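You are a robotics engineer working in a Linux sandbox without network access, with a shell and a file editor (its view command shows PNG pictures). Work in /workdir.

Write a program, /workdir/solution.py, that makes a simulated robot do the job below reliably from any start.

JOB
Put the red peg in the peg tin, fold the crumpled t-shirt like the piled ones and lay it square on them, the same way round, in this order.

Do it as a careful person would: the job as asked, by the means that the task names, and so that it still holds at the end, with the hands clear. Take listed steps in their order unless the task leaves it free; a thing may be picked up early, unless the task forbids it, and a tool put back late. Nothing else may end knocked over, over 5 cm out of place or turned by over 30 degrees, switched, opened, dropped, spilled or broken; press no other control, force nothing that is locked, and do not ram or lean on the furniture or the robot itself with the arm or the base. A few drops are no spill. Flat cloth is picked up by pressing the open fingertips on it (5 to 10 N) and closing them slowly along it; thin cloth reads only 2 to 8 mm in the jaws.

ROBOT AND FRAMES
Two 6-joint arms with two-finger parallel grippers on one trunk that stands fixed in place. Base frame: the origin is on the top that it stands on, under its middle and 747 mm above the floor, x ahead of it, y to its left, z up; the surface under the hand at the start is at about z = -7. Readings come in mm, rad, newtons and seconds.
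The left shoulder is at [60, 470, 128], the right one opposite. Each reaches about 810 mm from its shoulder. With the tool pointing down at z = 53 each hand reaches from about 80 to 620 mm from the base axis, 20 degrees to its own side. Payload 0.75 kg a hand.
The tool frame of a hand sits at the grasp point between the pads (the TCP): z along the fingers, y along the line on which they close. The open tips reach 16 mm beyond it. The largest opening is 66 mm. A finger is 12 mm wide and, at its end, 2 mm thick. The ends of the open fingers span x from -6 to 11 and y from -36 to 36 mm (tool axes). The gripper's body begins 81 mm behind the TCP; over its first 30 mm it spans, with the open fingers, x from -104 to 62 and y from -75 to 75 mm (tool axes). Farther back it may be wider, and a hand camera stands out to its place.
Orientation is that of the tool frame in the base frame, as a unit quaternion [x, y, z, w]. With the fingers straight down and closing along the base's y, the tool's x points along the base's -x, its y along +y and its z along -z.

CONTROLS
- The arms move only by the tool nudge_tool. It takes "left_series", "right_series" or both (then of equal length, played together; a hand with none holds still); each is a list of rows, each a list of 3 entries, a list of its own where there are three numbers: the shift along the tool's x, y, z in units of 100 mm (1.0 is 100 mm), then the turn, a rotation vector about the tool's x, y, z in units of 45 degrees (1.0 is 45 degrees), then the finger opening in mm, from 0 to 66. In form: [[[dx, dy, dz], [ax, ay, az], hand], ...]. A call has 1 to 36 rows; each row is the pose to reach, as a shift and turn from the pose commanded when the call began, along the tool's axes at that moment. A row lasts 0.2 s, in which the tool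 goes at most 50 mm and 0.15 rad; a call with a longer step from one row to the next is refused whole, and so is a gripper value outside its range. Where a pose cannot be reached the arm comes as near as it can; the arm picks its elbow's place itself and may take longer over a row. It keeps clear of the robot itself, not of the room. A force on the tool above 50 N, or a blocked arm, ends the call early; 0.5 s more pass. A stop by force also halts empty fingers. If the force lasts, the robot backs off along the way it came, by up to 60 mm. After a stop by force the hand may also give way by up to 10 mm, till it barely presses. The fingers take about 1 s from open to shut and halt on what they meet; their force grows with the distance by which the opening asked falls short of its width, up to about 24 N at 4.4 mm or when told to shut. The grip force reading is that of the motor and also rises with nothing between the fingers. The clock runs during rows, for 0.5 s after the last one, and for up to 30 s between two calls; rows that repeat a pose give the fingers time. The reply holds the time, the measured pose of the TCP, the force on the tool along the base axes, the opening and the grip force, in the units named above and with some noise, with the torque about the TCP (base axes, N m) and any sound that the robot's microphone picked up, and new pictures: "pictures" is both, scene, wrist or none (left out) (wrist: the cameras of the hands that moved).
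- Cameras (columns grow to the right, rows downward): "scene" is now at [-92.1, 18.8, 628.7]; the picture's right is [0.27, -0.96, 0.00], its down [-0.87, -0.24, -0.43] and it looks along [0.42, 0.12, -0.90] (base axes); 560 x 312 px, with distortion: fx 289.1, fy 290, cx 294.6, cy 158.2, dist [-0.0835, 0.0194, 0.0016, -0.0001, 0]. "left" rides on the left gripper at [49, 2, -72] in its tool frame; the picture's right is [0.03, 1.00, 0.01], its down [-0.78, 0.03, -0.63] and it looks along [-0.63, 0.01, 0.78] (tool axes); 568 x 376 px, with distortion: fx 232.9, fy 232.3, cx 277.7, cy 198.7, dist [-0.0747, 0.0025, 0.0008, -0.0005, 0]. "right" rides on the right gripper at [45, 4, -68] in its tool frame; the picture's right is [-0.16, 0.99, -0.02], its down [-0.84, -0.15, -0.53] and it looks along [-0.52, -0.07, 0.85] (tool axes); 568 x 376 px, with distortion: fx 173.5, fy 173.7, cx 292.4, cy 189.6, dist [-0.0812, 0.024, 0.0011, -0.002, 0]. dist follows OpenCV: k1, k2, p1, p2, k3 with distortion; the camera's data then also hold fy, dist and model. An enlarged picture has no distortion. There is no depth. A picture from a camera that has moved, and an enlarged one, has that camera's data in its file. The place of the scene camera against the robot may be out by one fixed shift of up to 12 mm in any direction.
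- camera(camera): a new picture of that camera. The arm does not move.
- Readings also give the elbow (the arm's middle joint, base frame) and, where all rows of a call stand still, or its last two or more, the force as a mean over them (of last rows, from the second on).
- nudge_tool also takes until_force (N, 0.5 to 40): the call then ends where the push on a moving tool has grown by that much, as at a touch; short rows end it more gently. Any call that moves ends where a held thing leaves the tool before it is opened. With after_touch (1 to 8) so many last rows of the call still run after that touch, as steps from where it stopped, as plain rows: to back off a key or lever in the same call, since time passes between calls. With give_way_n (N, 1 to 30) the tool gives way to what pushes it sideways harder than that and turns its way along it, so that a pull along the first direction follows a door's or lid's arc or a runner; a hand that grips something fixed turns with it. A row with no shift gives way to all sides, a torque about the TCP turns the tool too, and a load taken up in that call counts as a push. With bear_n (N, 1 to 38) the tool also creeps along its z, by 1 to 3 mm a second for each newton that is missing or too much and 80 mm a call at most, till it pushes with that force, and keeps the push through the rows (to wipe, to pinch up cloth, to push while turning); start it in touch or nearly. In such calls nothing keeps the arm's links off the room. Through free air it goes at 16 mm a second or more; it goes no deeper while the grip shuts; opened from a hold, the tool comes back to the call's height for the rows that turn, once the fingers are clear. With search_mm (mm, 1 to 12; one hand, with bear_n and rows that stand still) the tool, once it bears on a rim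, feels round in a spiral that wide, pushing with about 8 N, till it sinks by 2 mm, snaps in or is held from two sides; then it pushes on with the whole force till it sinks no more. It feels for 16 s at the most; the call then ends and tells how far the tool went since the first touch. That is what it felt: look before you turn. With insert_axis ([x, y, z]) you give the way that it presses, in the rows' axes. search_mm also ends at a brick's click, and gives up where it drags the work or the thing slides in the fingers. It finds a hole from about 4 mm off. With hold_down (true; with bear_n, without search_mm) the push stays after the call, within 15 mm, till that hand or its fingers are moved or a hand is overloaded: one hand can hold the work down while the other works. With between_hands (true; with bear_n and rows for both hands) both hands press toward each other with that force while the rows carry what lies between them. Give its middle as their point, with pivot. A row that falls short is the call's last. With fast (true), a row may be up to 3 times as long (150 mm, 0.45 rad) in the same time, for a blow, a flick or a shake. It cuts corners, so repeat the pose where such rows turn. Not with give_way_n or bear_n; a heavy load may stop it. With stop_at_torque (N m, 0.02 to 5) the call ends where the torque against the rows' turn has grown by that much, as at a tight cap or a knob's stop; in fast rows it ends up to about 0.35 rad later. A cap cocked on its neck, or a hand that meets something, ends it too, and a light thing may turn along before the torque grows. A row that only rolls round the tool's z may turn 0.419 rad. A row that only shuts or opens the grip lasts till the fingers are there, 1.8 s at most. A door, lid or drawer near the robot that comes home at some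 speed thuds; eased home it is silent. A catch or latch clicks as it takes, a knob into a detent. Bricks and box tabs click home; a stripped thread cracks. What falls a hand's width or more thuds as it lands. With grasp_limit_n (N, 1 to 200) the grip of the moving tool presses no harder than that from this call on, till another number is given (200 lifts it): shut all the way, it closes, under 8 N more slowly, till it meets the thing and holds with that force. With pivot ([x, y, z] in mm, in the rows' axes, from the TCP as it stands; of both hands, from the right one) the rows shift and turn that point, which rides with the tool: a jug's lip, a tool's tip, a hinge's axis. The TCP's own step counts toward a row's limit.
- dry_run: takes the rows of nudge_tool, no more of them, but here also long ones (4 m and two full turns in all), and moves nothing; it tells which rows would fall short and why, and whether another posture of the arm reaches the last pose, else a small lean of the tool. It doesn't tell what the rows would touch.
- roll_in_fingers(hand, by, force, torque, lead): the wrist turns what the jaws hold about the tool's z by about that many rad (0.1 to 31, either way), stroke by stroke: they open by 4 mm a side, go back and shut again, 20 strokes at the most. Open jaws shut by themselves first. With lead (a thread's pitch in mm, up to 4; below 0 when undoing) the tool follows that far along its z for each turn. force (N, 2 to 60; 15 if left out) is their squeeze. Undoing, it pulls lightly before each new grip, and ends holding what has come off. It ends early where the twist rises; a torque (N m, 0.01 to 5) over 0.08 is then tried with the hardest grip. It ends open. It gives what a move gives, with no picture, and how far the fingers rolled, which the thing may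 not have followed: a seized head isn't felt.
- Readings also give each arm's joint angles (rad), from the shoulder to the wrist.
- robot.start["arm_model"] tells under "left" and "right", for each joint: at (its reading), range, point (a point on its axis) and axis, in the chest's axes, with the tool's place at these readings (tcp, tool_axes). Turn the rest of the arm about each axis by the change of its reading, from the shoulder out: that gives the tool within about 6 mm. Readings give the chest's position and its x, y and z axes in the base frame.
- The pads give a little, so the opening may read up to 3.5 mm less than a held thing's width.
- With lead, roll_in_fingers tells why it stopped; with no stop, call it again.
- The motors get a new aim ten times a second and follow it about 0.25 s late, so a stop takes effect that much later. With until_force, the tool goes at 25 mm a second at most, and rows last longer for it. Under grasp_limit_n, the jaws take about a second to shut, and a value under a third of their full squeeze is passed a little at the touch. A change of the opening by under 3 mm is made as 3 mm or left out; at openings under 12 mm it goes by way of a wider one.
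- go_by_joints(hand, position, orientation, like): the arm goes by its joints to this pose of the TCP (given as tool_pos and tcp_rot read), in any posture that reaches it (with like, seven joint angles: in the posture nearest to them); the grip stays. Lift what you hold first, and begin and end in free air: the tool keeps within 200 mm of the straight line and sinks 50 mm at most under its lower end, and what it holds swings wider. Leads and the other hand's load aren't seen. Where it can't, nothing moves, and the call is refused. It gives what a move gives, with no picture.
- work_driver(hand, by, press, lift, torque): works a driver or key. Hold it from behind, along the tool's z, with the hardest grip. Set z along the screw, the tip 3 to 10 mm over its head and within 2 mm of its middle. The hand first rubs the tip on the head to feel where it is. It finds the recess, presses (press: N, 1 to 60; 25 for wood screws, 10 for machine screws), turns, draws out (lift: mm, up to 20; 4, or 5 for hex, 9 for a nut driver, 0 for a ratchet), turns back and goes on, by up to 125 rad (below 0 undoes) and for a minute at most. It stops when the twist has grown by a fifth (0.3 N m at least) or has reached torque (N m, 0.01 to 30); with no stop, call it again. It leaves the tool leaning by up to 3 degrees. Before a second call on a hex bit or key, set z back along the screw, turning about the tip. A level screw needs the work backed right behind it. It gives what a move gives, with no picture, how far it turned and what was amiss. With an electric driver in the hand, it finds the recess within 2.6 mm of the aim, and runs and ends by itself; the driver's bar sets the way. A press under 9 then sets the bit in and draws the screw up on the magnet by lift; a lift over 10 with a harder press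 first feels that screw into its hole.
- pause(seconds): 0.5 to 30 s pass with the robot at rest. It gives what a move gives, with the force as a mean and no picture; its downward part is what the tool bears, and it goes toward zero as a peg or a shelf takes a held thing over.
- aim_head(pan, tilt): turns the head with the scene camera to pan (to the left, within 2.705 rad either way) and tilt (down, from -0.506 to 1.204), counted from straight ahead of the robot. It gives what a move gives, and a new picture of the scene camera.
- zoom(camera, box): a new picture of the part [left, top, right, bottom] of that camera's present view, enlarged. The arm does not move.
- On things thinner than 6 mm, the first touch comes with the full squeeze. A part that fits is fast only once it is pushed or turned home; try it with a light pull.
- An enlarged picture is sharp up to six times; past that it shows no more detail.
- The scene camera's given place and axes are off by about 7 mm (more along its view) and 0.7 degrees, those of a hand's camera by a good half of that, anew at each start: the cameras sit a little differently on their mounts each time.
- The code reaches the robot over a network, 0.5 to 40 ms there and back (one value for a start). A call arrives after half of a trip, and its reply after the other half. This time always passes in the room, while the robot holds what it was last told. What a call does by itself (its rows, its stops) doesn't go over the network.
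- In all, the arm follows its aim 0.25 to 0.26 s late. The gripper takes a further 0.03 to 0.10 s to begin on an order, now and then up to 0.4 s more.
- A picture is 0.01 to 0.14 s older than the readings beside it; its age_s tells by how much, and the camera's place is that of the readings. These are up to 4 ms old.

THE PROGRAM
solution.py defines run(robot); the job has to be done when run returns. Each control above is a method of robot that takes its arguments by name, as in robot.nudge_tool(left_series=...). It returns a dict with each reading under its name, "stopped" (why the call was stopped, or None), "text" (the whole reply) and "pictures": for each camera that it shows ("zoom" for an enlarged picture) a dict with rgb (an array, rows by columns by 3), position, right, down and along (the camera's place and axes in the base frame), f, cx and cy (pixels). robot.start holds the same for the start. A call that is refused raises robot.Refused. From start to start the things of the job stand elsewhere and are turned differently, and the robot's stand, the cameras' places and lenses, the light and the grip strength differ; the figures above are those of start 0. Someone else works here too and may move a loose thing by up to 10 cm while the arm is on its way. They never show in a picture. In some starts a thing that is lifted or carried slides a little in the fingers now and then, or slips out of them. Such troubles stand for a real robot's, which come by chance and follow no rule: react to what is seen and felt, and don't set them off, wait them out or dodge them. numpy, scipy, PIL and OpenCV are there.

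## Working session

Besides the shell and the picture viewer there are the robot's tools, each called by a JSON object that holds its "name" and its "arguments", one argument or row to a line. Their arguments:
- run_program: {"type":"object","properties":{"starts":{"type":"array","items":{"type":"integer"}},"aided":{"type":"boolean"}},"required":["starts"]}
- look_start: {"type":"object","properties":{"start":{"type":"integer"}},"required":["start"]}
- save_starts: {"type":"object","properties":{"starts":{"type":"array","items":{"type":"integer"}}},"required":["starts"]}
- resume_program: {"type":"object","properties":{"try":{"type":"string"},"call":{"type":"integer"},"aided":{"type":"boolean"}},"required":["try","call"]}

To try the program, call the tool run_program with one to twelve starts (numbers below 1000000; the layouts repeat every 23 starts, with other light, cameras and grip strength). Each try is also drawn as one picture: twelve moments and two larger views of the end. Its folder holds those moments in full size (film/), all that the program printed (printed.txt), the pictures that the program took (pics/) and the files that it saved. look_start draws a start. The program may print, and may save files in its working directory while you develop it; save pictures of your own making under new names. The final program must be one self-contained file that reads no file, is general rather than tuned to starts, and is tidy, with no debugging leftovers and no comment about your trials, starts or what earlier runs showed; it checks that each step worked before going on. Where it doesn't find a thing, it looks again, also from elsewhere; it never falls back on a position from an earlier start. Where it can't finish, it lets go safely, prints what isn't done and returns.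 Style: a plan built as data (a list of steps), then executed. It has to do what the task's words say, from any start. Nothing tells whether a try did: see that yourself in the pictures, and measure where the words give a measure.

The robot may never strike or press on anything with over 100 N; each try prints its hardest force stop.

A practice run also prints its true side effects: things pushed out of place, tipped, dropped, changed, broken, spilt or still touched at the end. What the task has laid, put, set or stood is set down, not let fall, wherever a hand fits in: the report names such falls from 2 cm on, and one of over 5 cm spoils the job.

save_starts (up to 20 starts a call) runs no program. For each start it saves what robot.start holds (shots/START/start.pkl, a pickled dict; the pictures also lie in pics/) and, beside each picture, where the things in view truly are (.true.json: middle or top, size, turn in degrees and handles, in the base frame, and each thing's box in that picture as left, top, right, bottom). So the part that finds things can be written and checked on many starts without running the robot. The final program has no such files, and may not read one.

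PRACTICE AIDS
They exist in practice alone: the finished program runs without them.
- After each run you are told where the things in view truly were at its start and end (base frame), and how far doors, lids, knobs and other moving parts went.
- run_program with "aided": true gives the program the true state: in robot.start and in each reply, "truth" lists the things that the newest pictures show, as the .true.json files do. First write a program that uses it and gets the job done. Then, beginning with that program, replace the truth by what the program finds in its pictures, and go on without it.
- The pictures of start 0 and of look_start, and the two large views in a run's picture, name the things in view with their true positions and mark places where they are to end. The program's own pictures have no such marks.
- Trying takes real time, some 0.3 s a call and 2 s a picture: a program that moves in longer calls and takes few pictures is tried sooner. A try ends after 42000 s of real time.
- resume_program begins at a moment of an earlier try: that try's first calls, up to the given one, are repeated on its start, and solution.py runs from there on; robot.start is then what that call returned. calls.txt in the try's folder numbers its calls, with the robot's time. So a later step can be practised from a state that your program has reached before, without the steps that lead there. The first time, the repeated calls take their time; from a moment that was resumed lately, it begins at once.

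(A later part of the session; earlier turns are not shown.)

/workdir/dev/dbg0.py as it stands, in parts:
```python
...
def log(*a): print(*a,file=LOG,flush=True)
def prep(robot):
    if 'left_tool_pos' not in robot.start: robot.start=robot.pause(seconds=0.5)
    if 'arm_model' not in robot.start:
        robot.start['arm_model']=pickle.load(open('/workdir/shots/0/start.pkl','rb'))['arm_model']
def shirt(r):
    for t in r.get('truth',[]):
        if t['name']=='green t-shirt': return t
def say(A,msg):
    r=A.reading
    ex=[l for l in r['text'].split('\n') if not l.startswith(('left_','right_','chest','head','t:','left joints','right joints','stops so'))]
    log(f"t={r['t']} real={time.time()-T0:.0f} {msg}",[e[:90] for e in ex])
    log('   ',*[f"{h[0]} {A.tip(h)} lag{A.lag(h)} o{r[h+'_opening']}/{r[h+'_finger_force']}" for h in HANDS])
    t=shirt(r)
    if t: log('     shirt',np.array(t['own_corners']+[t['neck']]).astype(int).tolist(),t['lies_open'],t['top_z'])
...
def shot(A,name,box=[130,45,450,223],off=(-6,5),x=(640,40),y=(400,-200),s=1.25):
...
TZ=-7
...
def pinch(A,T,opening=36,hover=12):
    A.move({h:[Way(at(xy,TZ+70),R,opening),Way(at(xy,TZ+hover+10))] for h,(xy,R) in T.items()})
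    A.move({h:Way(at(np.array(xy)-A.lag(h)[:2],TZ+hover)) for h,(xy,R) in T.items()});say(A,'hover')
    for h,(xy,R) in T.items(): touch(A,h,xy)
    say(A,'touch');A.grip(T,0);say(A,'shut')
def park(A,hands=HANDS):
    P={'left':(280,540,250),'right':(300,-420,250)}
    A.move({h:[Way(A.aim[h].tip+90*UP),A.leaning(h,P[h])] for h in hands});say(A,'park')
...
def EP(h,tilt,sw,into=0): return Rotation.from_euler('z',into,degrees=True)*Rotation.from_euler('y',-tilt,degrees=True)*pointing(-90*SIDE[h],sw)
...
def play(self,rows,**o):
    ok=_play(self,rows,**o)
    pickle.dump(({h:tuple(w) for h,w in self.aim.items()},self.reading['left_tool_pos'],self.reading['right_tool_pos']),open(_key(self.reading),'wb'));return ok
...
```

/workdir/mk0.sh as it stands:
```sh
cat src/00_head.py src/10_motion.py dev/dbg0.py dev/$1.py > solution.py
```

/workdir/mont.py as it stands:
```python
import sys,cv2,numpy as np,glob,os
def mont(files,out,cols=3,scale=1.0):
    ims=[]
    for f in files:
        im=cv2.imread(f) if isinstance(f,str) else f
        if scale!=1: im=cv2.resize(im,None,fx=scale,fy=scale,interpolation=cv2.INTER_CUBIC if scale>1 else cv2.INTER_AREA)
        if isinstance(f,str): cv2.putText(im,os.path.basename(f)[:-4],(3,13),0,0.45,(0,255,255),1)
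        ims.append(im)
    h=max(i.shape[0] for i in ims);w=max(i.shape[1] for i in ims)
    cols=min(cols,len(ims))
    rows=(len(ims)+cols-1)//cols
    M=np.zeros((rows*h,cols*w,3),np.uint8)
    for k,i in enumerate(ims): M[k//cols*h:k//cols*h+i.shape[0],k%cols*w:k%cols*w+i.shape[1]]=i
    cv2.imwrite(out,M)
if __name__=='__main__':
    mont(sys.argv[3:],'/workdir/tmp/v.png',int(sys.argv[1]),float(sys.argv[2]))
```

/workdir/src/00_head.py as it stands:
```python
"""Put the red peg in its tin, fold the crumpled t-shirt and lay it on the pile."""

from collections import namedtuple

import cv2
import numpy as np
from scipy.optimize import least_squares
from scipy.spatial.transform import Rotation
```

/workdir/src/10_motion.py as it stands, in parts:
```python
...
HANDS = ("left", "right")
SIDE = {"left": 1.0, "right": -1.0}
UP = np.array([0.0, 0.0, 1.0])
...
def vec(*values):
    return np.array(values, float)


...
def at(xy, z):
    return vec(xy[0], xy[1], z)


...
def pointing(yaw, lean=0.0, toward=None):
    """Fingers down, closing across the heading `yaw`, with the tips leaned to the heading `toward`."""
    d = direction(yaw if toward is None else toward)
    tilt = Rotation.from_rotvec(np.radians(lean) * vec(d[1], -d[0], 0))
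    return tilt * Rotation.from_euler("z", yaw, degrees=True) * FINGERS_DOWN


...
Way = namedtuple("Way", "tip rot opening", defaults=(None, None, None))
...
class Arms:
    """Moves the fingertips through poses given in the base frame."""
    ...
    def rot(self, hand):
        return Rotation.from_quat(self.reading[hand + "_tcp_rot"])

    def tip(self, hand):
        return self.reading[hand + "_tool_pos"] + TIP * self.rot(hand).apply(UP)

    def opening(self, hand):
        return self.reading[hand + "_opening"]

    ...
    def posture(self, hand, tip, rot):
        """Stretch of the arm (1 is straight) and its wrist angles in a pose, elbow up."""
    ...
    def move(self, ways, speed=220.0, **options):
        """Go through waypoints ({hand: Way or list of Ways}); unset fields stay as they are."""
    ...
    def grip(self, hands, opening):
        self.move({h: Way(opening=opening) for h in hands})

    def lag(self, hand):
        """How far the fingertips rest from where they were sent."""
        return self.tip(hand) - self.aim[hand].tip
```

View /workdir/tmp/v.png

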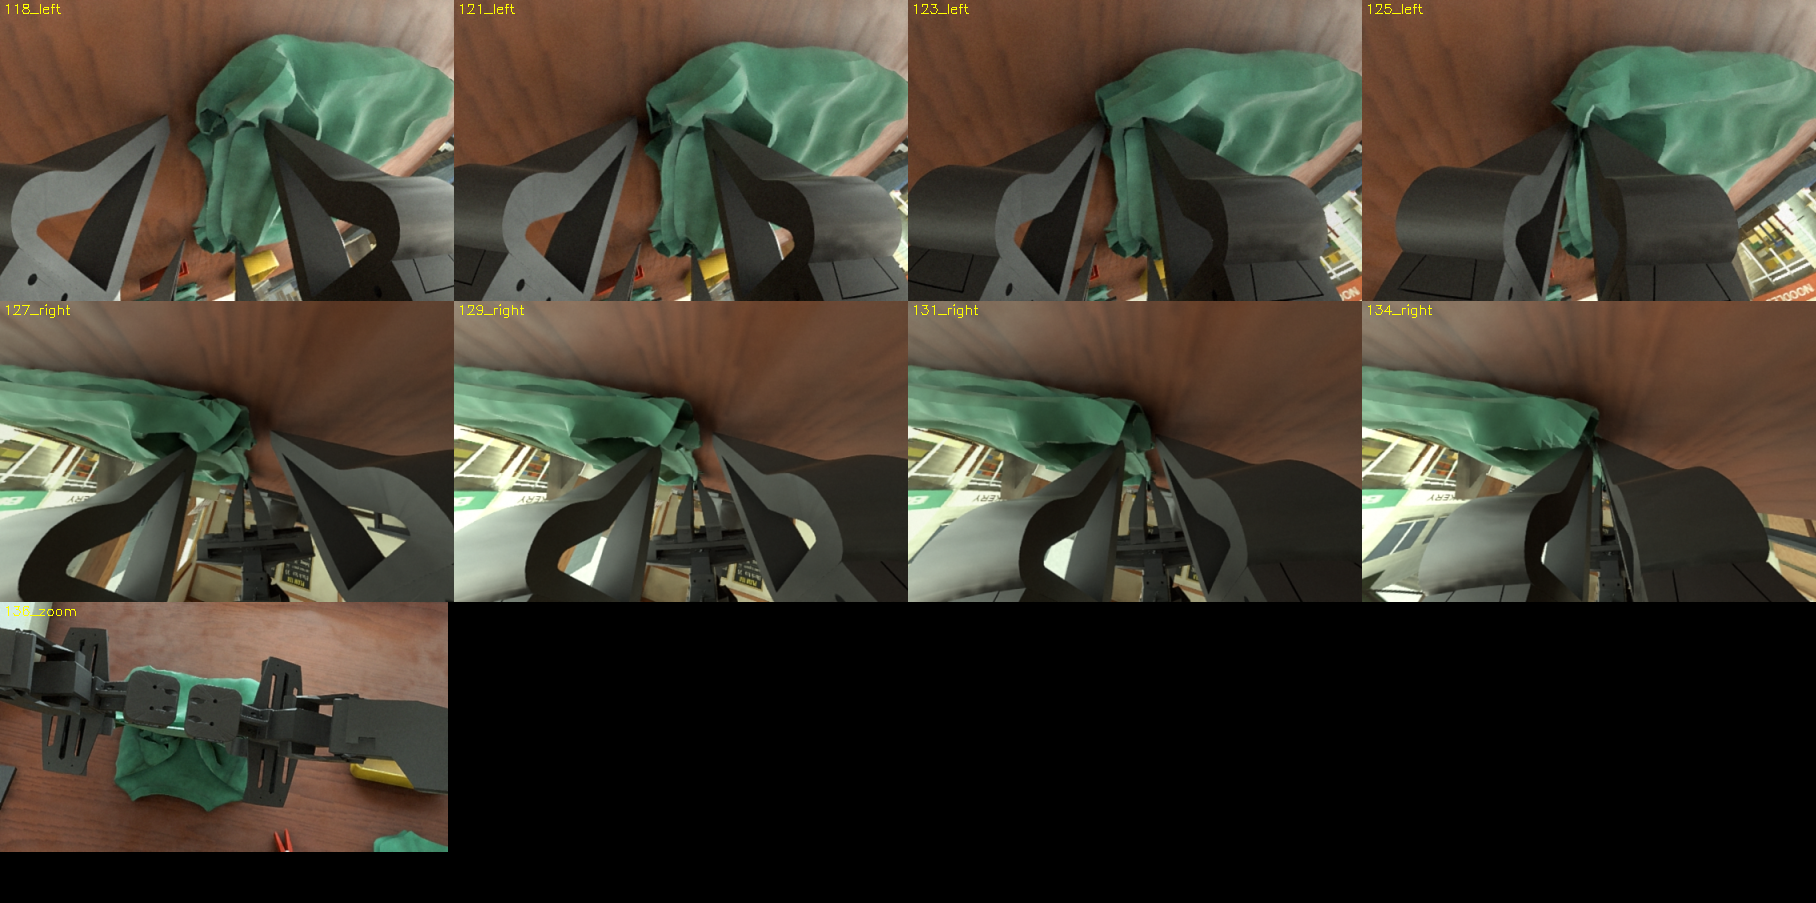

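```bash
cd /workdir && cat > dev/e9.py <<'EOF'
def bear(A,h,shifts,n=4):
    a=A.aim[h];z=A.tip(h)[2]
    A.play([{h:a._replace(tip=a.tip+s)} for s in shifts],bear_n=n,insert_axis=a.rot.inv().apply(-UP).tolist())
    A.aim[h]=A.aim[h]._replace(tip=at(A.aim[h].tip,A.tip(h)[2]-5))
    log(A.reading[h+'_contact_force']);say(A,'bear')
def run(robot):
    prep(robot);A=Arms(robot)
    T={'left':((150,192),EP('left',45,0),vec(1,0,0)),'right':((195,18),pointing(0,45,90),vec(0,1,0))}
    A.move({h:[Way(at(xy,TZ+90),R,56),Way(at(xy,TZ+50))] for h,(xy,R,d) in T.items()})
    A.move({h:Way(at(np.array(xy)-A.lag(h)[:2],TZ+36)) for h,(xy,R,d) in T.items()});say(A,'hover')
    for h in HANDS:
        d=T[h][2]
        bear(A,h,[0*d]*8);robot.camera(camera=h)
        bear(A,h,[d*6*i for i in range(1,6)]);robot.camera(camera=h)
        bear(A,h,[d*6*i for i in range(1,6)]);robot.camera(camera=h)
        A.grip([h],0);robot.camera(camera=h);say(A,'shut')
    A.move({h:Way(A.aim[h].tip+vec(30,0,110)) for h in HANDS});say(A,'up')
    robot.zoom(camera='scene',box=[165,85,415,235])
EOF
sh mk0.sh e9
```

```text
(no output)
```

{"name": "resume_program", "arguments": {
  "try": "022_start0",
  "call": 85,
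  "aided": true
}}

```text
start 0: the program ran to its end; ended at 166 s after 20 calls; force stops 0; side effects: ft shirt is still touched; picture: runs/024_start0/film.png
truly, at the start (base frame, mm): red peg middle [97.0, -36.0, 1.0], turned 22.0 degrees; peg tin top [259.0, -184.0, -3.0], turned -94.0 degrees; green t-shirt middle [123.0, 217.0, 18.0], its own corners (two of the hem, then the upper outer ends) [[137.0, 205.0, -6.0], [124.0, 270.0, -6.0], [116.0, 312.0, -2.0], [160.0, 126.0, -6.0]], the middle of its top edge [161.0, 325.0, -6.0], 24% lying open; blue peg middle [279.0, -161.0, 5.0], turned -94.0 degrees; peg tin middle [259.0, -184.0, 10.0], turned -94.0 degrees; washing basket middle [462.0, 547.0, 30.0], turned 11.0 degrees; folded green t-shirt middle [36.0, -235.0, 24.0], turned -93.0 degrees; folded green t-shirt middle [47.0, -231.0, 3.0], turned -95.0 degrees
truly, at the end (base frame, mm): red peg middle [97.0, -36.0, 1.0], turned 22.0 degrees; peg tin top [259.0, -184.0, -3.0], turned -94.0 degrees; green t-shirt middle [263.0, 123.0, 43.0], its own corners (two of the hem, then the upper outer ends) [[209.0, 223.0, 125.0], [176.0, 81.0, 89.0], [270.0, 80.0, 37.0], [247.0, 171.0, 23.0]], the middle of its top edge [186.0, 108.0, 34.0], 23% lying open; blue peg middle [279.0, -161.0, 5.0], turned -94.0 degrees; peg tin middle [259.0, -184.0, 10.0], turned -94.0 degrees; folded green t-shirt middle [47.0, -231.0, 3.0], turned -95.0 degrees; folded green t-shirt middle [36.0, -235.0, 24.0], turned -93.0 degrees; washing basket middle [462.0, 547.0, 30.0], turned 11.0 degrees
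```

```bash
cd /workdir && cat runs/024*/log.txt | cut -c1-420; python3 mont.py 4 0.8 runs/024*/pics/*.png
```

```text
aim restored
t=147.0 real=15 hover []
    l [152.2 194.4  27.2] lag[10.6  5.3 -1.8] o55.7/0.0 r [199.1  18.4  29.8] lag[ 7.  -2.4  0.8] o55.4/0.1
     shirt [[150, 211, 10], [147, 65, -5], [284, 89, 4], [241, 177, 13], [158, 131, -5]] 0.3 32.0
[-2.3, 3.9, 12.0]
t=149.2 real=19 bear []
    l [151.1 192.3  18. ] lag[9.6 3.2 5. ] o54.5/0.1 r [199.2  18.6  29.8] lag[ 7.  -2.1  0.8] o55.4/0.0
     shirt [[150, 211, 10], [147, 65, -5], [284, 89, 4], [241, 177, 13], [158, 131, -5]] 0.3 32.0
[-1.7, -2.3, -0.7]
t=150.7 real=28 bear []
    l [175.8 188.5  18.5] lag[ 4.2 -0.6  5. ] o55.7/0.1 r [199.2  18.6  29.8] lag[ 7.  -2.1  0.8] o55.4/0.0
     shirt [[151, 213, 9], [147, 65, -5], [284, 89, 4], [241, 177, 13], [158, 131, -5]] 0.3 32.0
[-2.5, -3.9, 0.3]
t=152.2 real=40 bear []
    l [207.7 189.9  18.9] lag[6.1 0.8 5. ] o55.7/0.8 r [199.2  18.6  29.7] lag[ 7.  -2.1  0.7] o55.4/0.1
     shirt [[167, 215, 7], [149, 74, -5], [286, 89, 3], [250, 179, 13], [168, 141, -5]] 0.29 32.0
t=153.7 real=51 shut []
    l [208.5 190.7  18.6] lag[6.9 1.7 4.6] o2.9/23.9 r [199.2  18.6  29.7] lag[ 7.  -2.1  0.7] o55.4/0.0
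     shirt [[184, 221, 22], [150, 78, -5], [287, 89, 3], [254, 180, 13], [169, 144, -5]] 0.3 38.0
[-1.9, -3.9, 5.2]
t=155.8 real=66 bear []
    l [208.5 190.8  18.6] lag[6.9 1.8 4.6] o2.9/24.1 r [199.7  20.7  18.4] lag[ 7.5 -0.   5. ] o54.7/0.0
     shirt [[184, 221, 22], [150, 78, -5], [287, 89, 3], [254, 180, 13], [169, 144, -5]] 0.3 38.0
[-1.7, -16.0, 10.4]
t=157.6 real=80 bear []
    l [208.3 190.5  18.2] lag[6.8 1.4 4.3] o2.9/24.1 r [202.   44.   18.3] lag[ 9.9 -6.7  5. ] o55.4/0.6
     shirt [[184, 221, 22], [150, 78, -5], [287, 89, 3], [254, 180, 13], [169, 144, -5]] 0.3 38.0
[-2.2, -10.1, 5.0]
t=159.1 real=92 bear []
    l [208.4 190.5  18.2] lag[6.9 1.4 4.3] o2.9/24.1 r [202.2  72.9  18.4] lag[10.1 -7.8  5. ] o55.4/0.2
     shirt [[184, 221, 22], [150, 81, -6], [287, 89, 3], [254, 180, 13], [168, 145, -5]] 0.3 38.0
t=164.6 real=146 shut []
    l [208.4 190.5  18.2] lag[6.9 1.4 4.3] o2.9/24.3 r [198.1  74.6  15.6] lag[ 6.  -6.2  2.1] o7.9/10.2
     shirt [[184, 221, 22], [149, 84, -5], [284, 89, 4], [254, 180, 13], [167, 147, -5]] 0.28 42.0
t=165.7 real=158 up []
    l [234.6 194.9 121.8] lag[ 3.   5.9 -2.1] o2.9/23.9 r [219.7  74.2 111.5] lag[ -2.4  -6.5 -11.9] o7.9/10.3
     shirt [[209, 223, 124], [176, 82, 89], [270, 80, 37], [247, 171, 23], [186, 108, 34]] 0.23 138.0
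```

View /workdir/tmp/v.png

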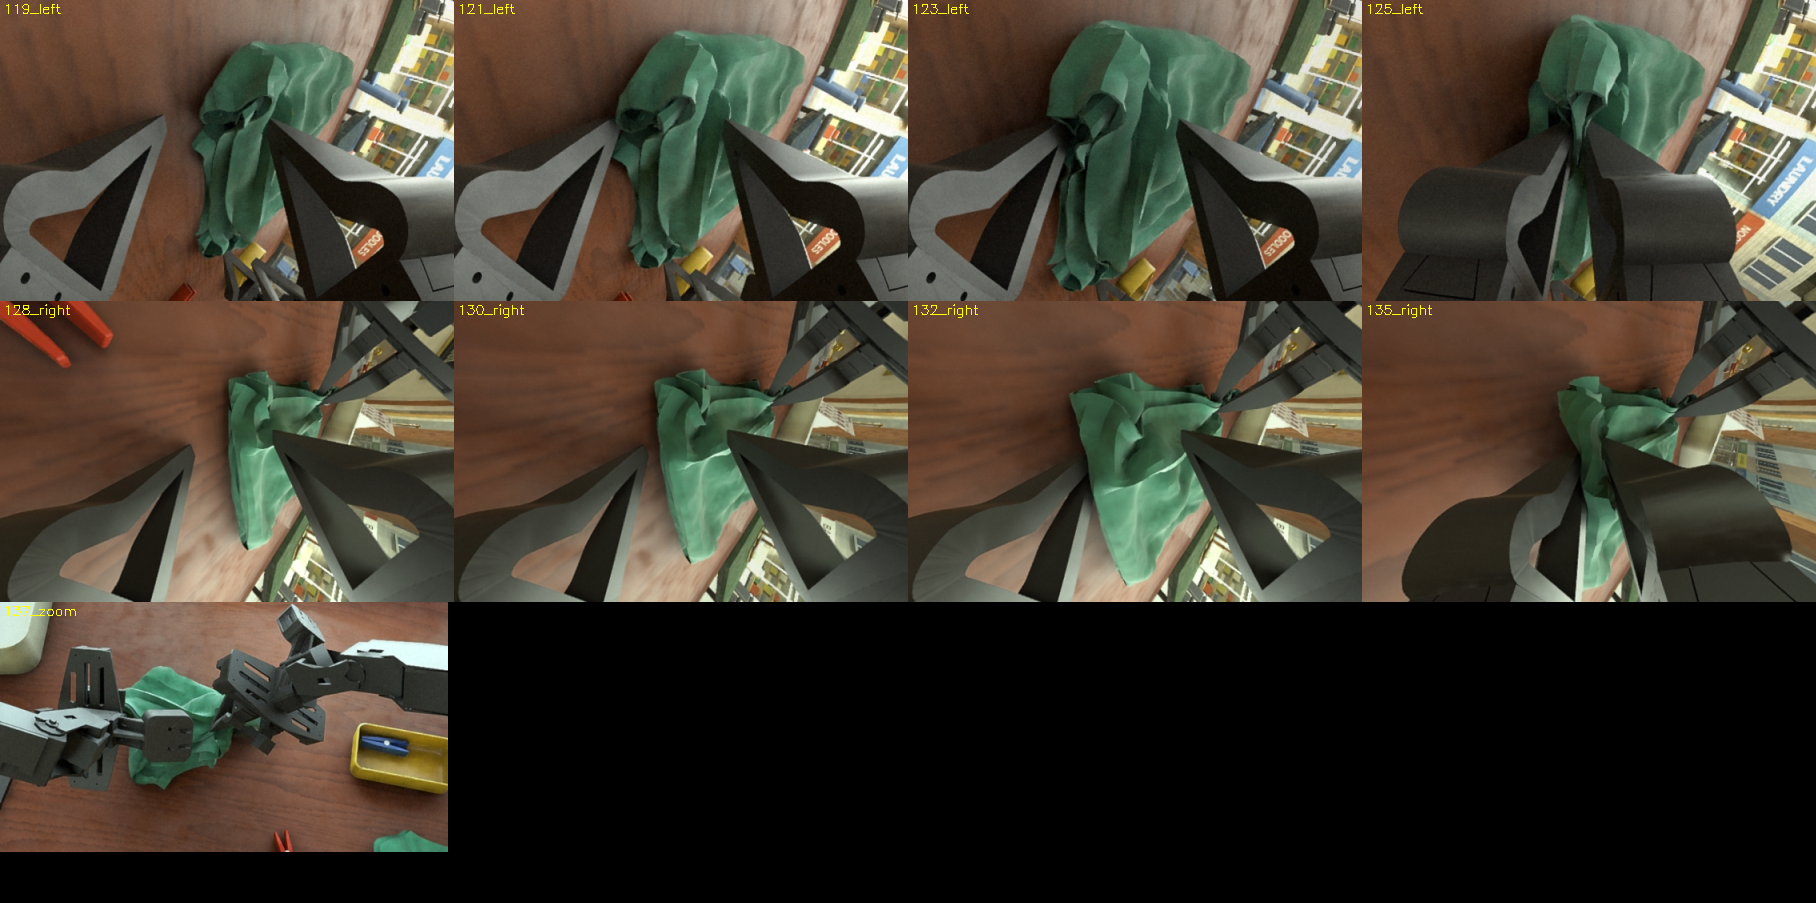

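```bash
cd /workdir
cat > dev/e7.py <<'EOF'
def run(robot):
    prep(robot);A=Arms(robot)
    kw=dict(box=[165,55,415,235],x=(620,80),y=(340,-100),s=1)
    P={'left':(166,203),'right':(163,43)}
    pinch(A,{'left':(P['left'],EP('left',0,0)),'right':(P['right'],EP('right',0,33))},opening=34);shot(A,'pinch',**kw)
    def both(x,z,tilt,sl,sr): return {h:Way(vec(x,P[h][1],z),EP(h,tilt,s)) for h,s in zip(HANDS,(sl,sr))}
    def go(*W): return A.move({h:[w[h] for w in W] for h in HANDS})
    go(both(160,60,0,8,33),both(150,160,0,15,33),both(150,250,0,22,33));say(A,'up');robot.camera(camera='scene')
    hem=np.mean([c[0] for c in shirt(A.reading)['own_corners'][:2]])+16
    x=hem-12
    go(both(x-190,215,-5,22,33),both(x-115,175,-15,25,36),both(x-50,110,-25,25,40),both(x-10,45,-30,25,42))
    A.move({h:Way(vec(x,P[h][1],TZ+22)-A.lag(h)) for h in HANDS});say(A,'folded');shot(A,'held',**kw)
    A.grip(HANDS,16);A.move({h:Way(A.aim[h].tip+vec(30,0,6)) for h in HANDS});park(A);shot(A,'half',**kw)
EOF
sh mk0.sh e7
```

```text
(no output)
```

{"name": "resume_program", "arguments": {
  "try": "018_start0",
  "call": 73,
  "aided": true
}}

```text
start 0: the program ran to its end; ended at 138 s after 15 calls; force stops 0; side effects: none; picture: runs/025_start0/film.png
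truly, at the start (base frame, mm): red peg middle [97.0, -36.0, 1.0], turned 22.0 degrees; peg tin top [259.0, -184.0, -3.0], turned -94.0 degrees; green t-shirt middle [123.0, 217.0, 18.0], its own corners (two of the hem, then the upper outer ends) [[137.0, 205.0, -6.0], [124.0, 270.0, -6.0], [116.0, 312.0, -2.0], [160.0, 126.0, -6.0]], the middle of its top edge [161.0, 325.0, -6.0], 24% lying open; blue peg middle [279.0, -161.0, 5.0], turned -94.0 degrees; peg tin middle [259.0, -184.0, 10.0], turned -94.0 degrees; washing basket middle [462.0, 547.0, 30.0], turned 11.0 degrees; folded green t-shirt middle [36.0, -235.0, 24.0], turned -93.0 degrees; folded green t-shirt middle [47.0, -231.0, 3.0], turned -95.0 degrees
truly, at the end (base frame, mm): red peg middle [97.0, -36.0, 1.0], turned 22.0 degrees; peg tin top [259.0, -184.0, -3.0], turned -94.0 degrees; green t-shirt middle [338.0, 131.0, 0.0], its own corners (two of the hem, then the upper outer ends) [[562.0, 183.0, 11.0], [550.0, 93.0, 12.0], [267.0, 92.0, 4.0], [223.0, 179.0, 13.0]], the middle of its top edge [141.0, 134.0, -5.0], 56% lying open; blue peg middle [279.0, -161.0, 5.0], turned -94.0 degrees; peg tin middle [259.0, -184.0, 10.0], turned -94.0 degrees; washing basket middle [462.0, 547.0, 30.0], turned 11.0 degrees
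```

```bash
cd /workdir && tail -3 runs/025*/calls.txt; cat runs/025*/log.txt; python3 mont.py 4 1 runs/025*/top*.png runs/025*/pics/*scene.png
```

```text
86 137.0 s nudge_tool
87 137.7 s nudge_tool
88 137.7 s zoom
t=126.3 real=15 hover []
    l [166.4 202.6   5.1] lag[5.2 2.6 0.1] o33.6/0.0 r [162.2  40.    2.9] lag[-1.9 -7.  -2.1] o34.3/0.0
     shirt [[573, 180, 11], [560, 90, 12], [278, 92, 4], [235, 180, 14], [153, 134, -5]] 0.56 26.0
t=128.8 real=29 touch ['stopped in row 3 (right hand): the force on the tool changed by as much as was asked; the ']
    l [166.6 201.4  -3.3] lag[ 5.6  1.2 -0.1] o33.6/0.4 r [162.7  42.8   2.7] lag[-1.5 -4.4 -0.4] o34.3/0.0
     shirt [[573, 180, 11], [560, 90, 12], [278, 92, 4], [235, 180, 14], [153, 134, -5]] 0.56 26.0
t=130.2 real=39 shut []
    l [166.9 201.4  -3.3] lag[ 5.9  1.2 -0.1] o0.0/19.1 r [164.   41.1   2.6] lag[-0.2 -6.1 -0.5] o0.0/18.0
     shirt [[562, 183, 11], [550, 94, 11], [267, 92, 4], [223, 179, 14], [141, 133, -5]] 0.56 26.0
t=132.3 real=46 up []
    l [150.8 205.  242.7] lag[ 0.8  2.  -7.3] o0.0/18.9 r [148.4  38.2 239.2] lag[ -1.6  -4.8 -10.8] o0.0/18.2
     shirt [[562, 183, 11], [550, 93, 12], [267, 92, 4], [223, 179, 13], [141, 134, -5]] 0.56 26.0
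t=135.3 real=49 folded ['right hand out of reach, approached as far as the arm can: row 1 (row 1: the arm is stretc']
    l [464.4 202.6 143.2] lag[0. 0. 0.] o0.0/19.4 r [426.8  40.1 175.9] lag[0. 0. 0.] o0.0/17.8
     shirt [[562, 183, 11], [550, 93, 12], [267, 92, 4], [223, 179, 13], [141, 134, -5]] 0.56 26.0
t=137.7 real=51 park ['right hand out of reach, approached as far as the arm can: row 1 (row 1: the arm is stretc']
    l [497.7 202.6 178.2] lag[0. 0. 0.] o16.1/0.1 r [429.4  40.  178.4] lag[0. 0. 0.] o16.1/0.0
     shirt [[562, 183, 11], [550, 93, 12], [267, 92, 4], [223, 179, 13], [141, 134, -5]] 0.56 26.0
```

View /workdir/tmp/v.png

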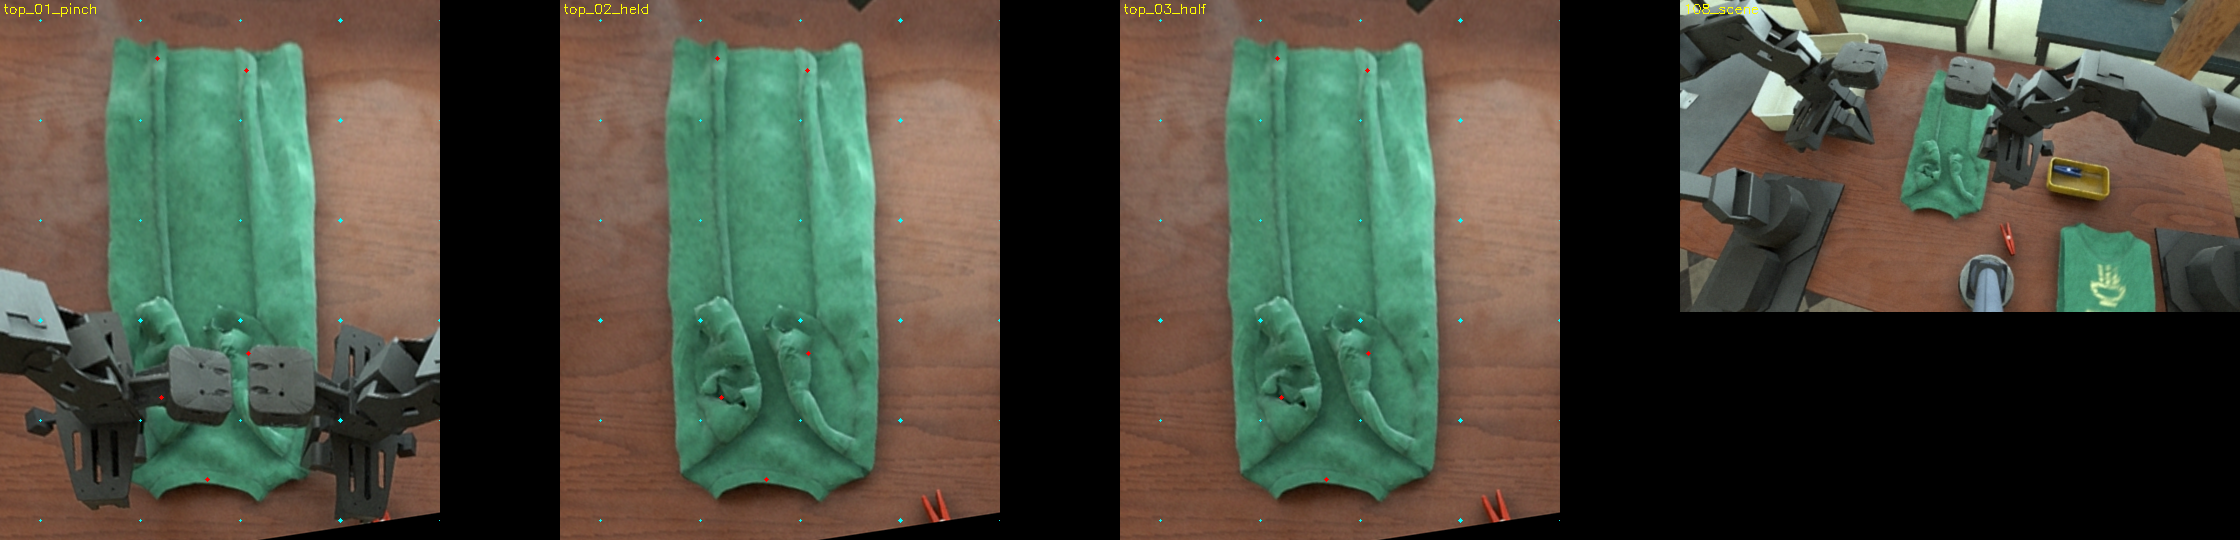

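```bash
cd /workdir && cat >> dev/dbg0.py <<'EOF'
def SC(h,spin,tilt=45,back=0,axis=0):
    """spin 0: cube toward +x; 180: flipped over forward. back: tips swung to -x"""
    s=SIDE[h]
    return Rotation.from_euler('z',axis,degrees=True)*Rotation.from_euler('x',-s*tilt,degrees=True)*Rotation.from_euler('y',back,degrees=True)*pointing(s*spin)
def bear(A,h,shifts,n=4):
    a=A.aim[h]
    A.play([{h:a._replace(tip=a.tip+s)} for s in shifts],bear_n=n,insert_axis=a.rot.inv().apply(-UP).tolist())
    A.aim[h]=A.aim[h]._replace(tip=at(A.aim[h].tip,A.tip(h)[2]-6))
def low(A,h):
    y=A.rot(h).apply([0,1,0]);return A.tip(h)-np.sign(y[2])*y*A.opening(h)/2
def scoop(A,T,w,depth=22):
    off={}
    for h,(xy,R,d) in T.items():
        y=R.apply([0,1,0]);off[h]=np.sign(y[2])*y*w/2-14*d
    A.move({h:[Way(at(xy,TZ+70)+off[h],R,w),Way(at(xy,TZ+24)+off[h])] for h,(xy,R,d) in T.items()})
    A.move({h:Way(at(np.array(xy)-A.lag(h)[:2],TZ+12)+off[h]) for h,(xy,R,d) in T.items()});say(A,'hover')
    for h,(xy,R,d) in T.items():
        bear(A,h,[0*d]*7);log('low',low(A,h));A.robot.camera(camera=h)
        bear(A,h,[d*(14+depth+5)*i/6 for i in range(1,7)]);log('low',low(A,h));A.robot.camera(camera=h)
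    A.grip(T,0);say(A,'shut')
EOF
cat > tmp/a.py <<'EOF'
import os;os.chdir('/workdir/tmp')
exec(''.join(open('/workdir/'+f).read() for f in ('src/00_head.py','src/10_motion.py','dev/dbg0.py')))
class R: start=pickle.load(open('/workdir/shots/0/start.pkl','rb'))
A=Arms(R)
for h,y in (('left',205),('right',45)):
    for x,z,spin,tilt,back in ((183,10,-180,42,20),(160,120,-135,50,20),(150,250,-90,55,20),(230,215,-80,55,10),(330,120,-40,50,0),(390,30,0,45,0)):
        b=back if h=='left' else 0
        r=SC(h,spin,tilt,b);print(h,x,z,np.round(A.posture(h,vec(x,y,z),r),2).tolist(),'x',r.apply([1,0,0]),'z',r.apply(UP))
EOF
python3 tmp/a.py
```

```text
left 183 10 [0.39, -1.18, 0.88, -2.63] x [ 0.9 -0.2 -0.3] z [-0.3 -0.6 -0.7]
left 160 120 [0.39, -1.08, 1.11, 2.57] x [ 0.7  0.3 -0.7] z [-0.3 -0.7 -0.6]
left 150 250 [0.5, -1.02, 1.38, 1.41] x [-0.   0.6 -0.8] z [-0.3 -0.8 -0.5]
left 230 215 [0.51, -1.03, 1.24, 1.43] x [-0.2  0.6 -0.8] z [-0.2 -0.8 -0.6]
left 330 120 [0.52, -1.09, 0.94, 1.02] x [-0.8  0.4 -0.5] z [-0.  -0.8 -0.6]
left 390 30 [0.58, -1.12, 0.84, 0.5] x [-1.  0.  0.] z [ 0.  -0.7 -0.7]
right 183 10 [0.65, 1.15, 0.23, -2.96] x [ 1. -0. -0.] z [ 0.   0.7 -0.7]
right 160 120 [0.64, 0.9, 0.27, -1.85] x [ 0.7 -0.5 -0.5] z [ 0.   0.8 -0.6]
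right 150 250 [0.71, 0.47, 0.49, -0.57] x [-0.  -0.6 -0.8] z [-0.   0.8 -0.6]
right 230 215 [0.72, 0.81, 0.53, -0.84] x [-0.2 -0.6 -0.8] z [ 0.   0.8 -0.6]
right 330 120 [0.76, 0.95, 0.61, -0.44] x [-0.8 -0.4 -0.5] z [-0.   0.8 -0.6]
right 390 30 [0.81, 0.93, 0.64, 0.18] x [-1.  0.  0.] z [ 0.   0.7 -0.7]
```

```bash
cd /workdir && cat > dev/e7.py <<'EOF'
def run(robot):
    prep(robot);A=Arms(robot)
    kw=dict(box=[165,55,415,235],x=(620,80),y=(340,-100),s=1)
    scoop(A,{'left':((182,221),SC('left',0,42,15),vec(0,-1,0)),'right':((182,28),SC('right',0,42,10),vec(0,1,0))},38,20)
    shot(A,'pinch',**kw)
    Y={'left':204,'right':43}
    def both(x,z,spin,tilt):
        W={h:Way(vec(x,Y[h],z),SC(h,spin,tilt,b)) for h,b in zip(HANDS,(15,10))}
        log(x,z,[np.round(A.posture(h,W[h].tip,W[h].rot),2).tolist() for h in HANDS]);return W
    def go(*W): return A.move({h:[w[h] for w in W] for h in HANDS})
    go(both(175,60,30,50),both(160,160,70,58),both(150,240,90,60));say(A,'up');robot.camera(camera='scene')
    hem=np.mean([c[0] for c in shirt(A.reading)['own_corners'][:2]])+16
    if hem>520: return
    x=hem-34
    go(both(x-165,195,100,58),both(x-100,160,115,55),both(x-45,105,130,52),both(x-10,55,145,50))
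    A.move({h:Way(vec(x,Y[h],TZ+30)-A.lag(h)) for h in HANDS});say(A,'folded');shot(A,'held',**kw)
    A.grip(HANDS,20);A.move({h:Way(A.aim[h].tip+vec(0,35*SIDE[h],14)) for h in HANDS});park(A);shot(A,'half',**kw)
EOF
sh mk0.sh e7
```

```text
(no output)
```

{"name": "resume_program", "arguments": {
  "try": "018_start0",
  "call": 73,
  "aided": true
}}

```text
start 0: the program ran to its end; ended at 148 s after 21 calls; force stops 0; side effects: none; picture: runs/026_start0/film.png
truly, at the start (base frame, mm): red peg middle [97.0, -36.0, 1.0], turned 22.0 degrees; peg tin top [259.0, -184.0, -3.0], turned -94.0 degrees; green t-shirt middle [123.0, 217.0, 18.0], its own corners (two of the hem, then the upper outer ends) [[137.0, 205.0, -6.0], [124.0, 270.0, -6.0], [116.0, 312.0, -2.0], [160.0, 126.0, -6.0]], the middle of its top edge [161.0, 325.0, -6.0], 24% lying open; blue peg middle [279.0, -161.0, 5.0], turned -94.0 degrees; peg tin middle [259.0, -184.0, 10.0], turned -94.0 degrees; washing basket middle [462.0, 547.0, 30.0], turned 11.0 degrees; folded green t-shirt middle [36.0, -235.0, 24.0], turned -93.0 degrees; folded green t-shirt middle [47.0, -231.0, 3.0], turned -95.0 degrees
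truly, at the end (base frame, mm): red peg middle [97.0, -36.0, 1.0], turned 22.0 degrees; peg tin top [259.0, -184.0, -3.0], turned -94.0 degrees; green t-shirt middle [260.0, 138.0, 6.0], its own corners (two of the hem, then the upper outer ends) [[357.0, 201.0, 11.0], [344.0, 119.0, 6.0], [275.0, 20.0, -3.0], [298.0, 201.0, 0.0]], the middle of its top edge [362.0, 118.0, 2.0], 34% lying open; washing basket middle [462.0, 547.0, 30.0], turned 11.0 degrees; peg tin middle [259.0, -184.0, 10.0], turned -94.0 degrees; blue peg middle [279.0, -161.0, 5.0], turned -94.0 degrees; folded green t-shirt middle [36.0, -235.0, 24.0], turned -93.0 degrees; folded green t-shirt middle [47.0, -231.0, 3.0], turned -95.0 degrees
```

```bash
cd /workdir && tail -3 runs/026*/calls.txt; cat runs/026*/log.txt; python3 mont.py 4 0.8 runs/026*/top*.png runs/026*/pics/*scene.png runs/026*/pics/*t.png
```

```text
92 142.5 s nudge_tool
93 147.6 s nudge_tool
94 147.6 s zoom
t=126.1 real=10 hover []
    l [183.9 220.9  19.2] lag[5.6 2.7 1.5] o37.7/0.1 r [180.4  24.4  13. ] lag[-3.3 -7.8 -4.8] o38.2/0.0
     shirt [[573, 180, 11], [560, 90, 12], [278, 92, 4], [235, 180, 14], [153, 134, -5]] 0.56 26.0
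low [183.5 234.5  -5.7]
low [179.  200.3  -4.7]
low [180.9  12.1   0.2]
low [185.9  46.7   0.4]
t=134.7 real=48 shut []
    l [179.  185.2   7.2] lag[0.7 6.  5.5] o4.3/24.1 r [182.8  61.9  10. ] lag[-1.  -9.3  3.1] o3.6/23.9
     shirt [[573, 180, 11], [560, 91, 11], [275, 90, 7], [236, 172, 16], [152, 133, -5]] 0.53 28.0
175 60 [[0.35, -1.27, 0.93, 0.01], [0.64, 1.41, 0.49, 0.41]]
160 160 [[0.38, -1.18, 1.14, -0.99], [0.64, 1.33, 0.52, 1.26]]
150 240 [[0.45, -1.1, 1.27, -1.64], [0.69, 1.04, 0.58, 1.98]]
t=137.6 real=74 up []
    l [148.7 205.5 240.3] lag[-1.3  1.5  0.3] o4.1/24.4 r [148.5  41.2 232.2] lag[-1.5 -1.8 -7.8] o3.4/24.4
     shirt [[362, 202, 12], [346, 112, 13], [168, 61, 133], [205, 202, 148], [153, 125, 257]] 0.31 271.0
171.0 195 [[0.43, -1.12, 1.22, -1.64], [0.67, 1.15, 0.58, 1.98]]
236.0 160 [[0.48, -1.08, 1.23, -1.76], [0.71, 1.13, 0.69, 2.17]]
291.0 105 [[0.53, -1.06, 1.17, -1.89], [0.74, 1.13, 0.75, 2.34]]
326.0 55 [[0.57, -1.06, 1.12, -2.06], [0.77, 1.13, 0.76, 2.54]]
t=140.7 real=100 folded []
    l [335.2 204.5  22.3] lag[-7.7 -1.   7.9] o4.1/24.3 r [334.1  43.5  22.3] lag[-11.7  -3.6   6.3] o3.4/23.5
     shirt [[354, 203, 14], [344, 118, 9], [275, 20, -4], [298, 201, -1], [360, 127, 21]] 0.33 44.0
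t=147.6 real=121 park []
    l [282.5 540.4 259.7] lag[2.5 0.4 9.7] o20.2/0.0 r [ 297.9 -420.2  261.9] lag[-2.1 -0.2 11.9] o20.4/0.0
     shirt [[357, 201, 11], [344, 119, 6], [275, 20, -3], [298, 201, 0], [362, 118, 2]] 0.34 32.0
```

View /workdir/tmp/v.png

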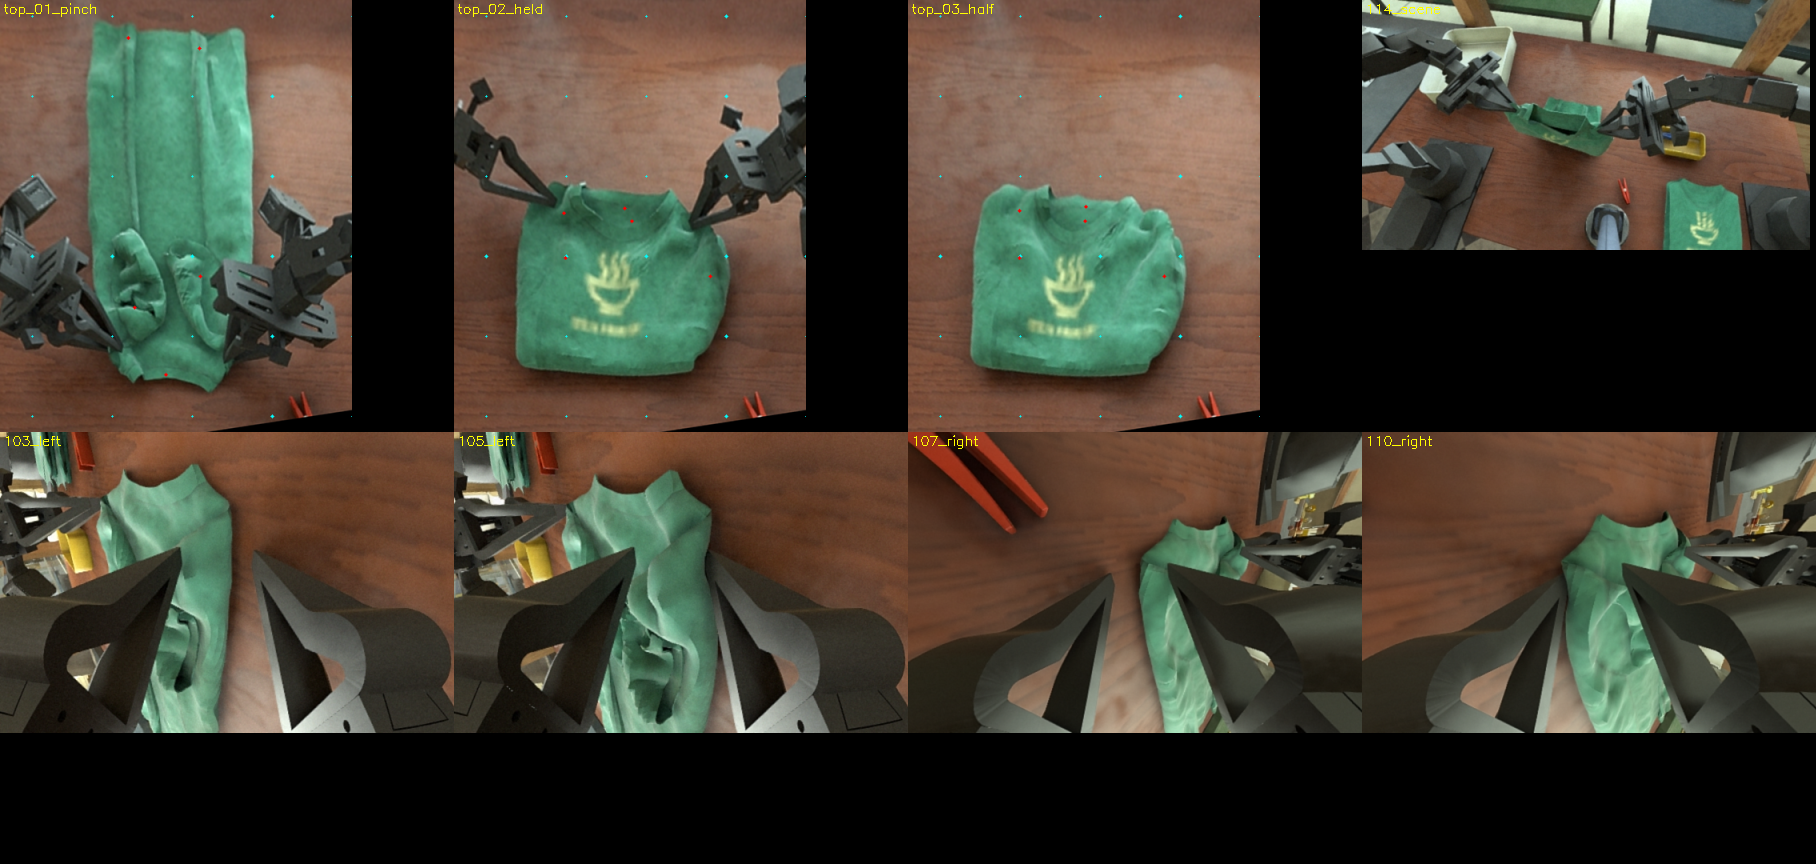

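```bash
cd /workdir && sed -n 74,90p runs/026*/calls.txt | tr '\n' ';'; cat > dev/e7.py <<'EOF'
def run(robot):
    prep(robot);A=Arms(robot)
    kw=dict(box=[165,55,415,235],x=(620,80),y=(340,-100),s=1)
    Y={'left':204,'right':43}
    def both(x,z,spin,tilt):
        W={h:Way(vec(x,Y[h],z),SC(h,spin,tilt,b-(x-180)/14)) for h,b in zip(HANDS,(15,10))}
        log(x,z,[np.round(A.posture(h,W[h].tip,W[h].rot),2).tolist() for h in HANDS]);return W
    def go(*W): return A.move({h:[w[h] for w in W] for h in HANDS})
    go(both(182,45,30,45),both(205,75,80,45),both(270,85,125,45));say(A,'a');shot(A,'a',**kw)
    go(both(380,80,145,45));say(A,'b');shot(A,'b',**kw)
    x=548
    go(both(x-70,70,150,45),both(x-10,45,150,45))
    A.move({h:Way(vec(x,Y[h],TZ+30)-A.lag(h)) for h in HANDS});say(A,'folded');shot(A,'held',**kw)
    A.grip(HANDS,20);A.move({h:Way(A.aim[h].tip+vec(0,35*SIDE[h],14)) for h in HANDS});park(A);shot(A,'half',**kw)
EOF
sh mk0.sh e7
```

```text
74 125.4 s nudge_tool;75 126.1 s nudge_tool;76 128.0 s nudge_tool;77 128.0 s camera;78 129.7 s nudge_tool;79 129.7 s camera;80 131.7 s nudge_tool;81 131.7 s camera;82 133.4 s nudge_tool;83 133.4 s camera;84 134.7 s nudge_tool;85 134.7 s zoom;86 137.6 s nudge_tool;87 137.6 s camera;88 139.8 s nudge_tool;89 140.7 s nudge_tool;90 140.7 s zoom;
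```

{"name": "resume_program", "arguments": {
  "try": "026_start0",
  "call": 84,
  "aided": true
}}

```text
start 0: the program ran to its end; ended at 145 s after 11 calls; force stops 0; side effects: none; picture: runs/027_start0/film.png
truly, at the start (base frame, mm): red peg middle [97.0, -36.0, 1.0], turned 22.0 degrees; peg tin top [259.0, -184.0, -3.0], turned -94.0 degrees; green t-shirt middle [123.0, 217.0, 18.0], its own corners (two of the hem, then the upper outer ends) [[137.0, 205.0, -6.0], [124.0, 270.0, -6.0], [116.0, 312.0, -2.0], [160.0, 126.0, -6.0]], the middle of its top edge [161.0, 325.0, -6.0], 24% lying open; blue peg middle [279.0, -161.0, 5.0], turned -94.0 degrees; peg tin middle [259.0, -184.0, 10.0], turned -94.0 degrees; washing basket middle [462.0, 547.0, 30.0], turned 11.0 degrees; folded green t-shirt middle [36.0, -235.0, 24.0], turned -93.0 degrees; folded green t-shirt middle [47.0, -231.0, 3.0], turned -95.0 degrees
truly, at the end (base frame, mm): red peg middle [97.0, -36.0, 1.0], turned 22.0 degrees; peg tin top [259.0, -184.0, -3.0], turned -94.0 degrees; green t-shirt middle [460.0, 131.0, 8.0], its own corners (two of the hem, then the upper outer ends) [[558.0, 176.0, 7.0], [536.0, 84.0, 6.0], [425.0, 58.0, 14.0], [433.0, 228.0, 8.0]], the middle of its top edge [579.0, 120.0, -5.0], 30% lying open; blue peg middle [279.0, -161.0, 5.0], turned -94.0 degrees; washing basket middle [462.0, 547.0, 30.0], turned 11.0 degrees; peg tin middle [259.0, -184.0, 10.0], turned -94.0 degrees
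```

```bash
cd /workdir && tail -3 runs/027*/calls.txt; cat runs/027*/log.txt; python3 mont.py 4 1 runs/027*/top*.png
```

```text
93 143.8 s nudge_tool
94 144.9 s nudge_tool
95 144.9 s zoom
aim restored
182 45 [[0.37, -1.2, 0.87, -0.08], [0.66, 1.19, 0.49, 0.63]]
205 75 [[0.41, -1.08, 0.93, -1.1], [0.68, 1.02, 0.53, 1.67]]
270 85 [[0.48, -1.02, 0.95, -1.9], [0.72, 0.91, 0.57, 2.51]]
t=138.6 real=83 a []
    l [264.4 204.2  91.5] lag[-5.6  0.2  6.5] o4.1/23.7 r [260.1  38.7  91.4] lag[-9.9 -4.3  6.4] o3.4/24.4
     shirt [[549, 176, 11], [534, 87, 12], [265, 82, 20], [292, 191, 36], [286, 125, 100]] 0.43 114.0
380 80 [[0.59, -1.01, 0.92, -2.22], [0.8, 0.79, 0.59, 2.88]]
t=139.9 real=109 b []
    l [372.5 202.4  85. ] lag[-7.5 -1.6  5. ] o4.1/24.1 r [370.5  41.   84.2] lag[-9.5 -2.   4.2] o3.4/23.5
     shirt [[549, 176, 11], [534, 87, 11], [304, 67, 17], [329, 207, 8], [399, 127, 91]] 0.36 107.0
478 70 [[0.69, -1.0, 0.88, -2.32], [0.88, 0.68, 0.62, 3.03]]
538 45 [[0.76, -1.01, 0.83, -2.3], [0.93, 0.61, 0.62, 3.07]]
t=142.1 real=146 folded []
    l [547.6 203.2  21.8] lag[-10.9  -6.    4.1] o4.1/24.3 r [547.7  45.   24.4] lag[-13.4   2.4   2.8] o3.1/24.3
     shirt [[556, 178, 14], [538, 87, 5], [428, 64, 17], [434, 228, 8], [575, 133, 31]] 0.28 51.0
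t=144.9 real=163 park ['right hand out of reach, approached as far as the arm can: row 3 (row 3: joint 6 at its en']
    l [556.6 245.9 112. ] lag[0. 0. 0.] o20.2/0.0 r [553.3   2.8  76.6] lag[0. 0. 0.] o20.2/0.1
     shirt [[558, 176, 7], [536, 84, 6], [425, 58, 14], [433, 228, 8], [579, 120, -5]] 0.3 46.0
```

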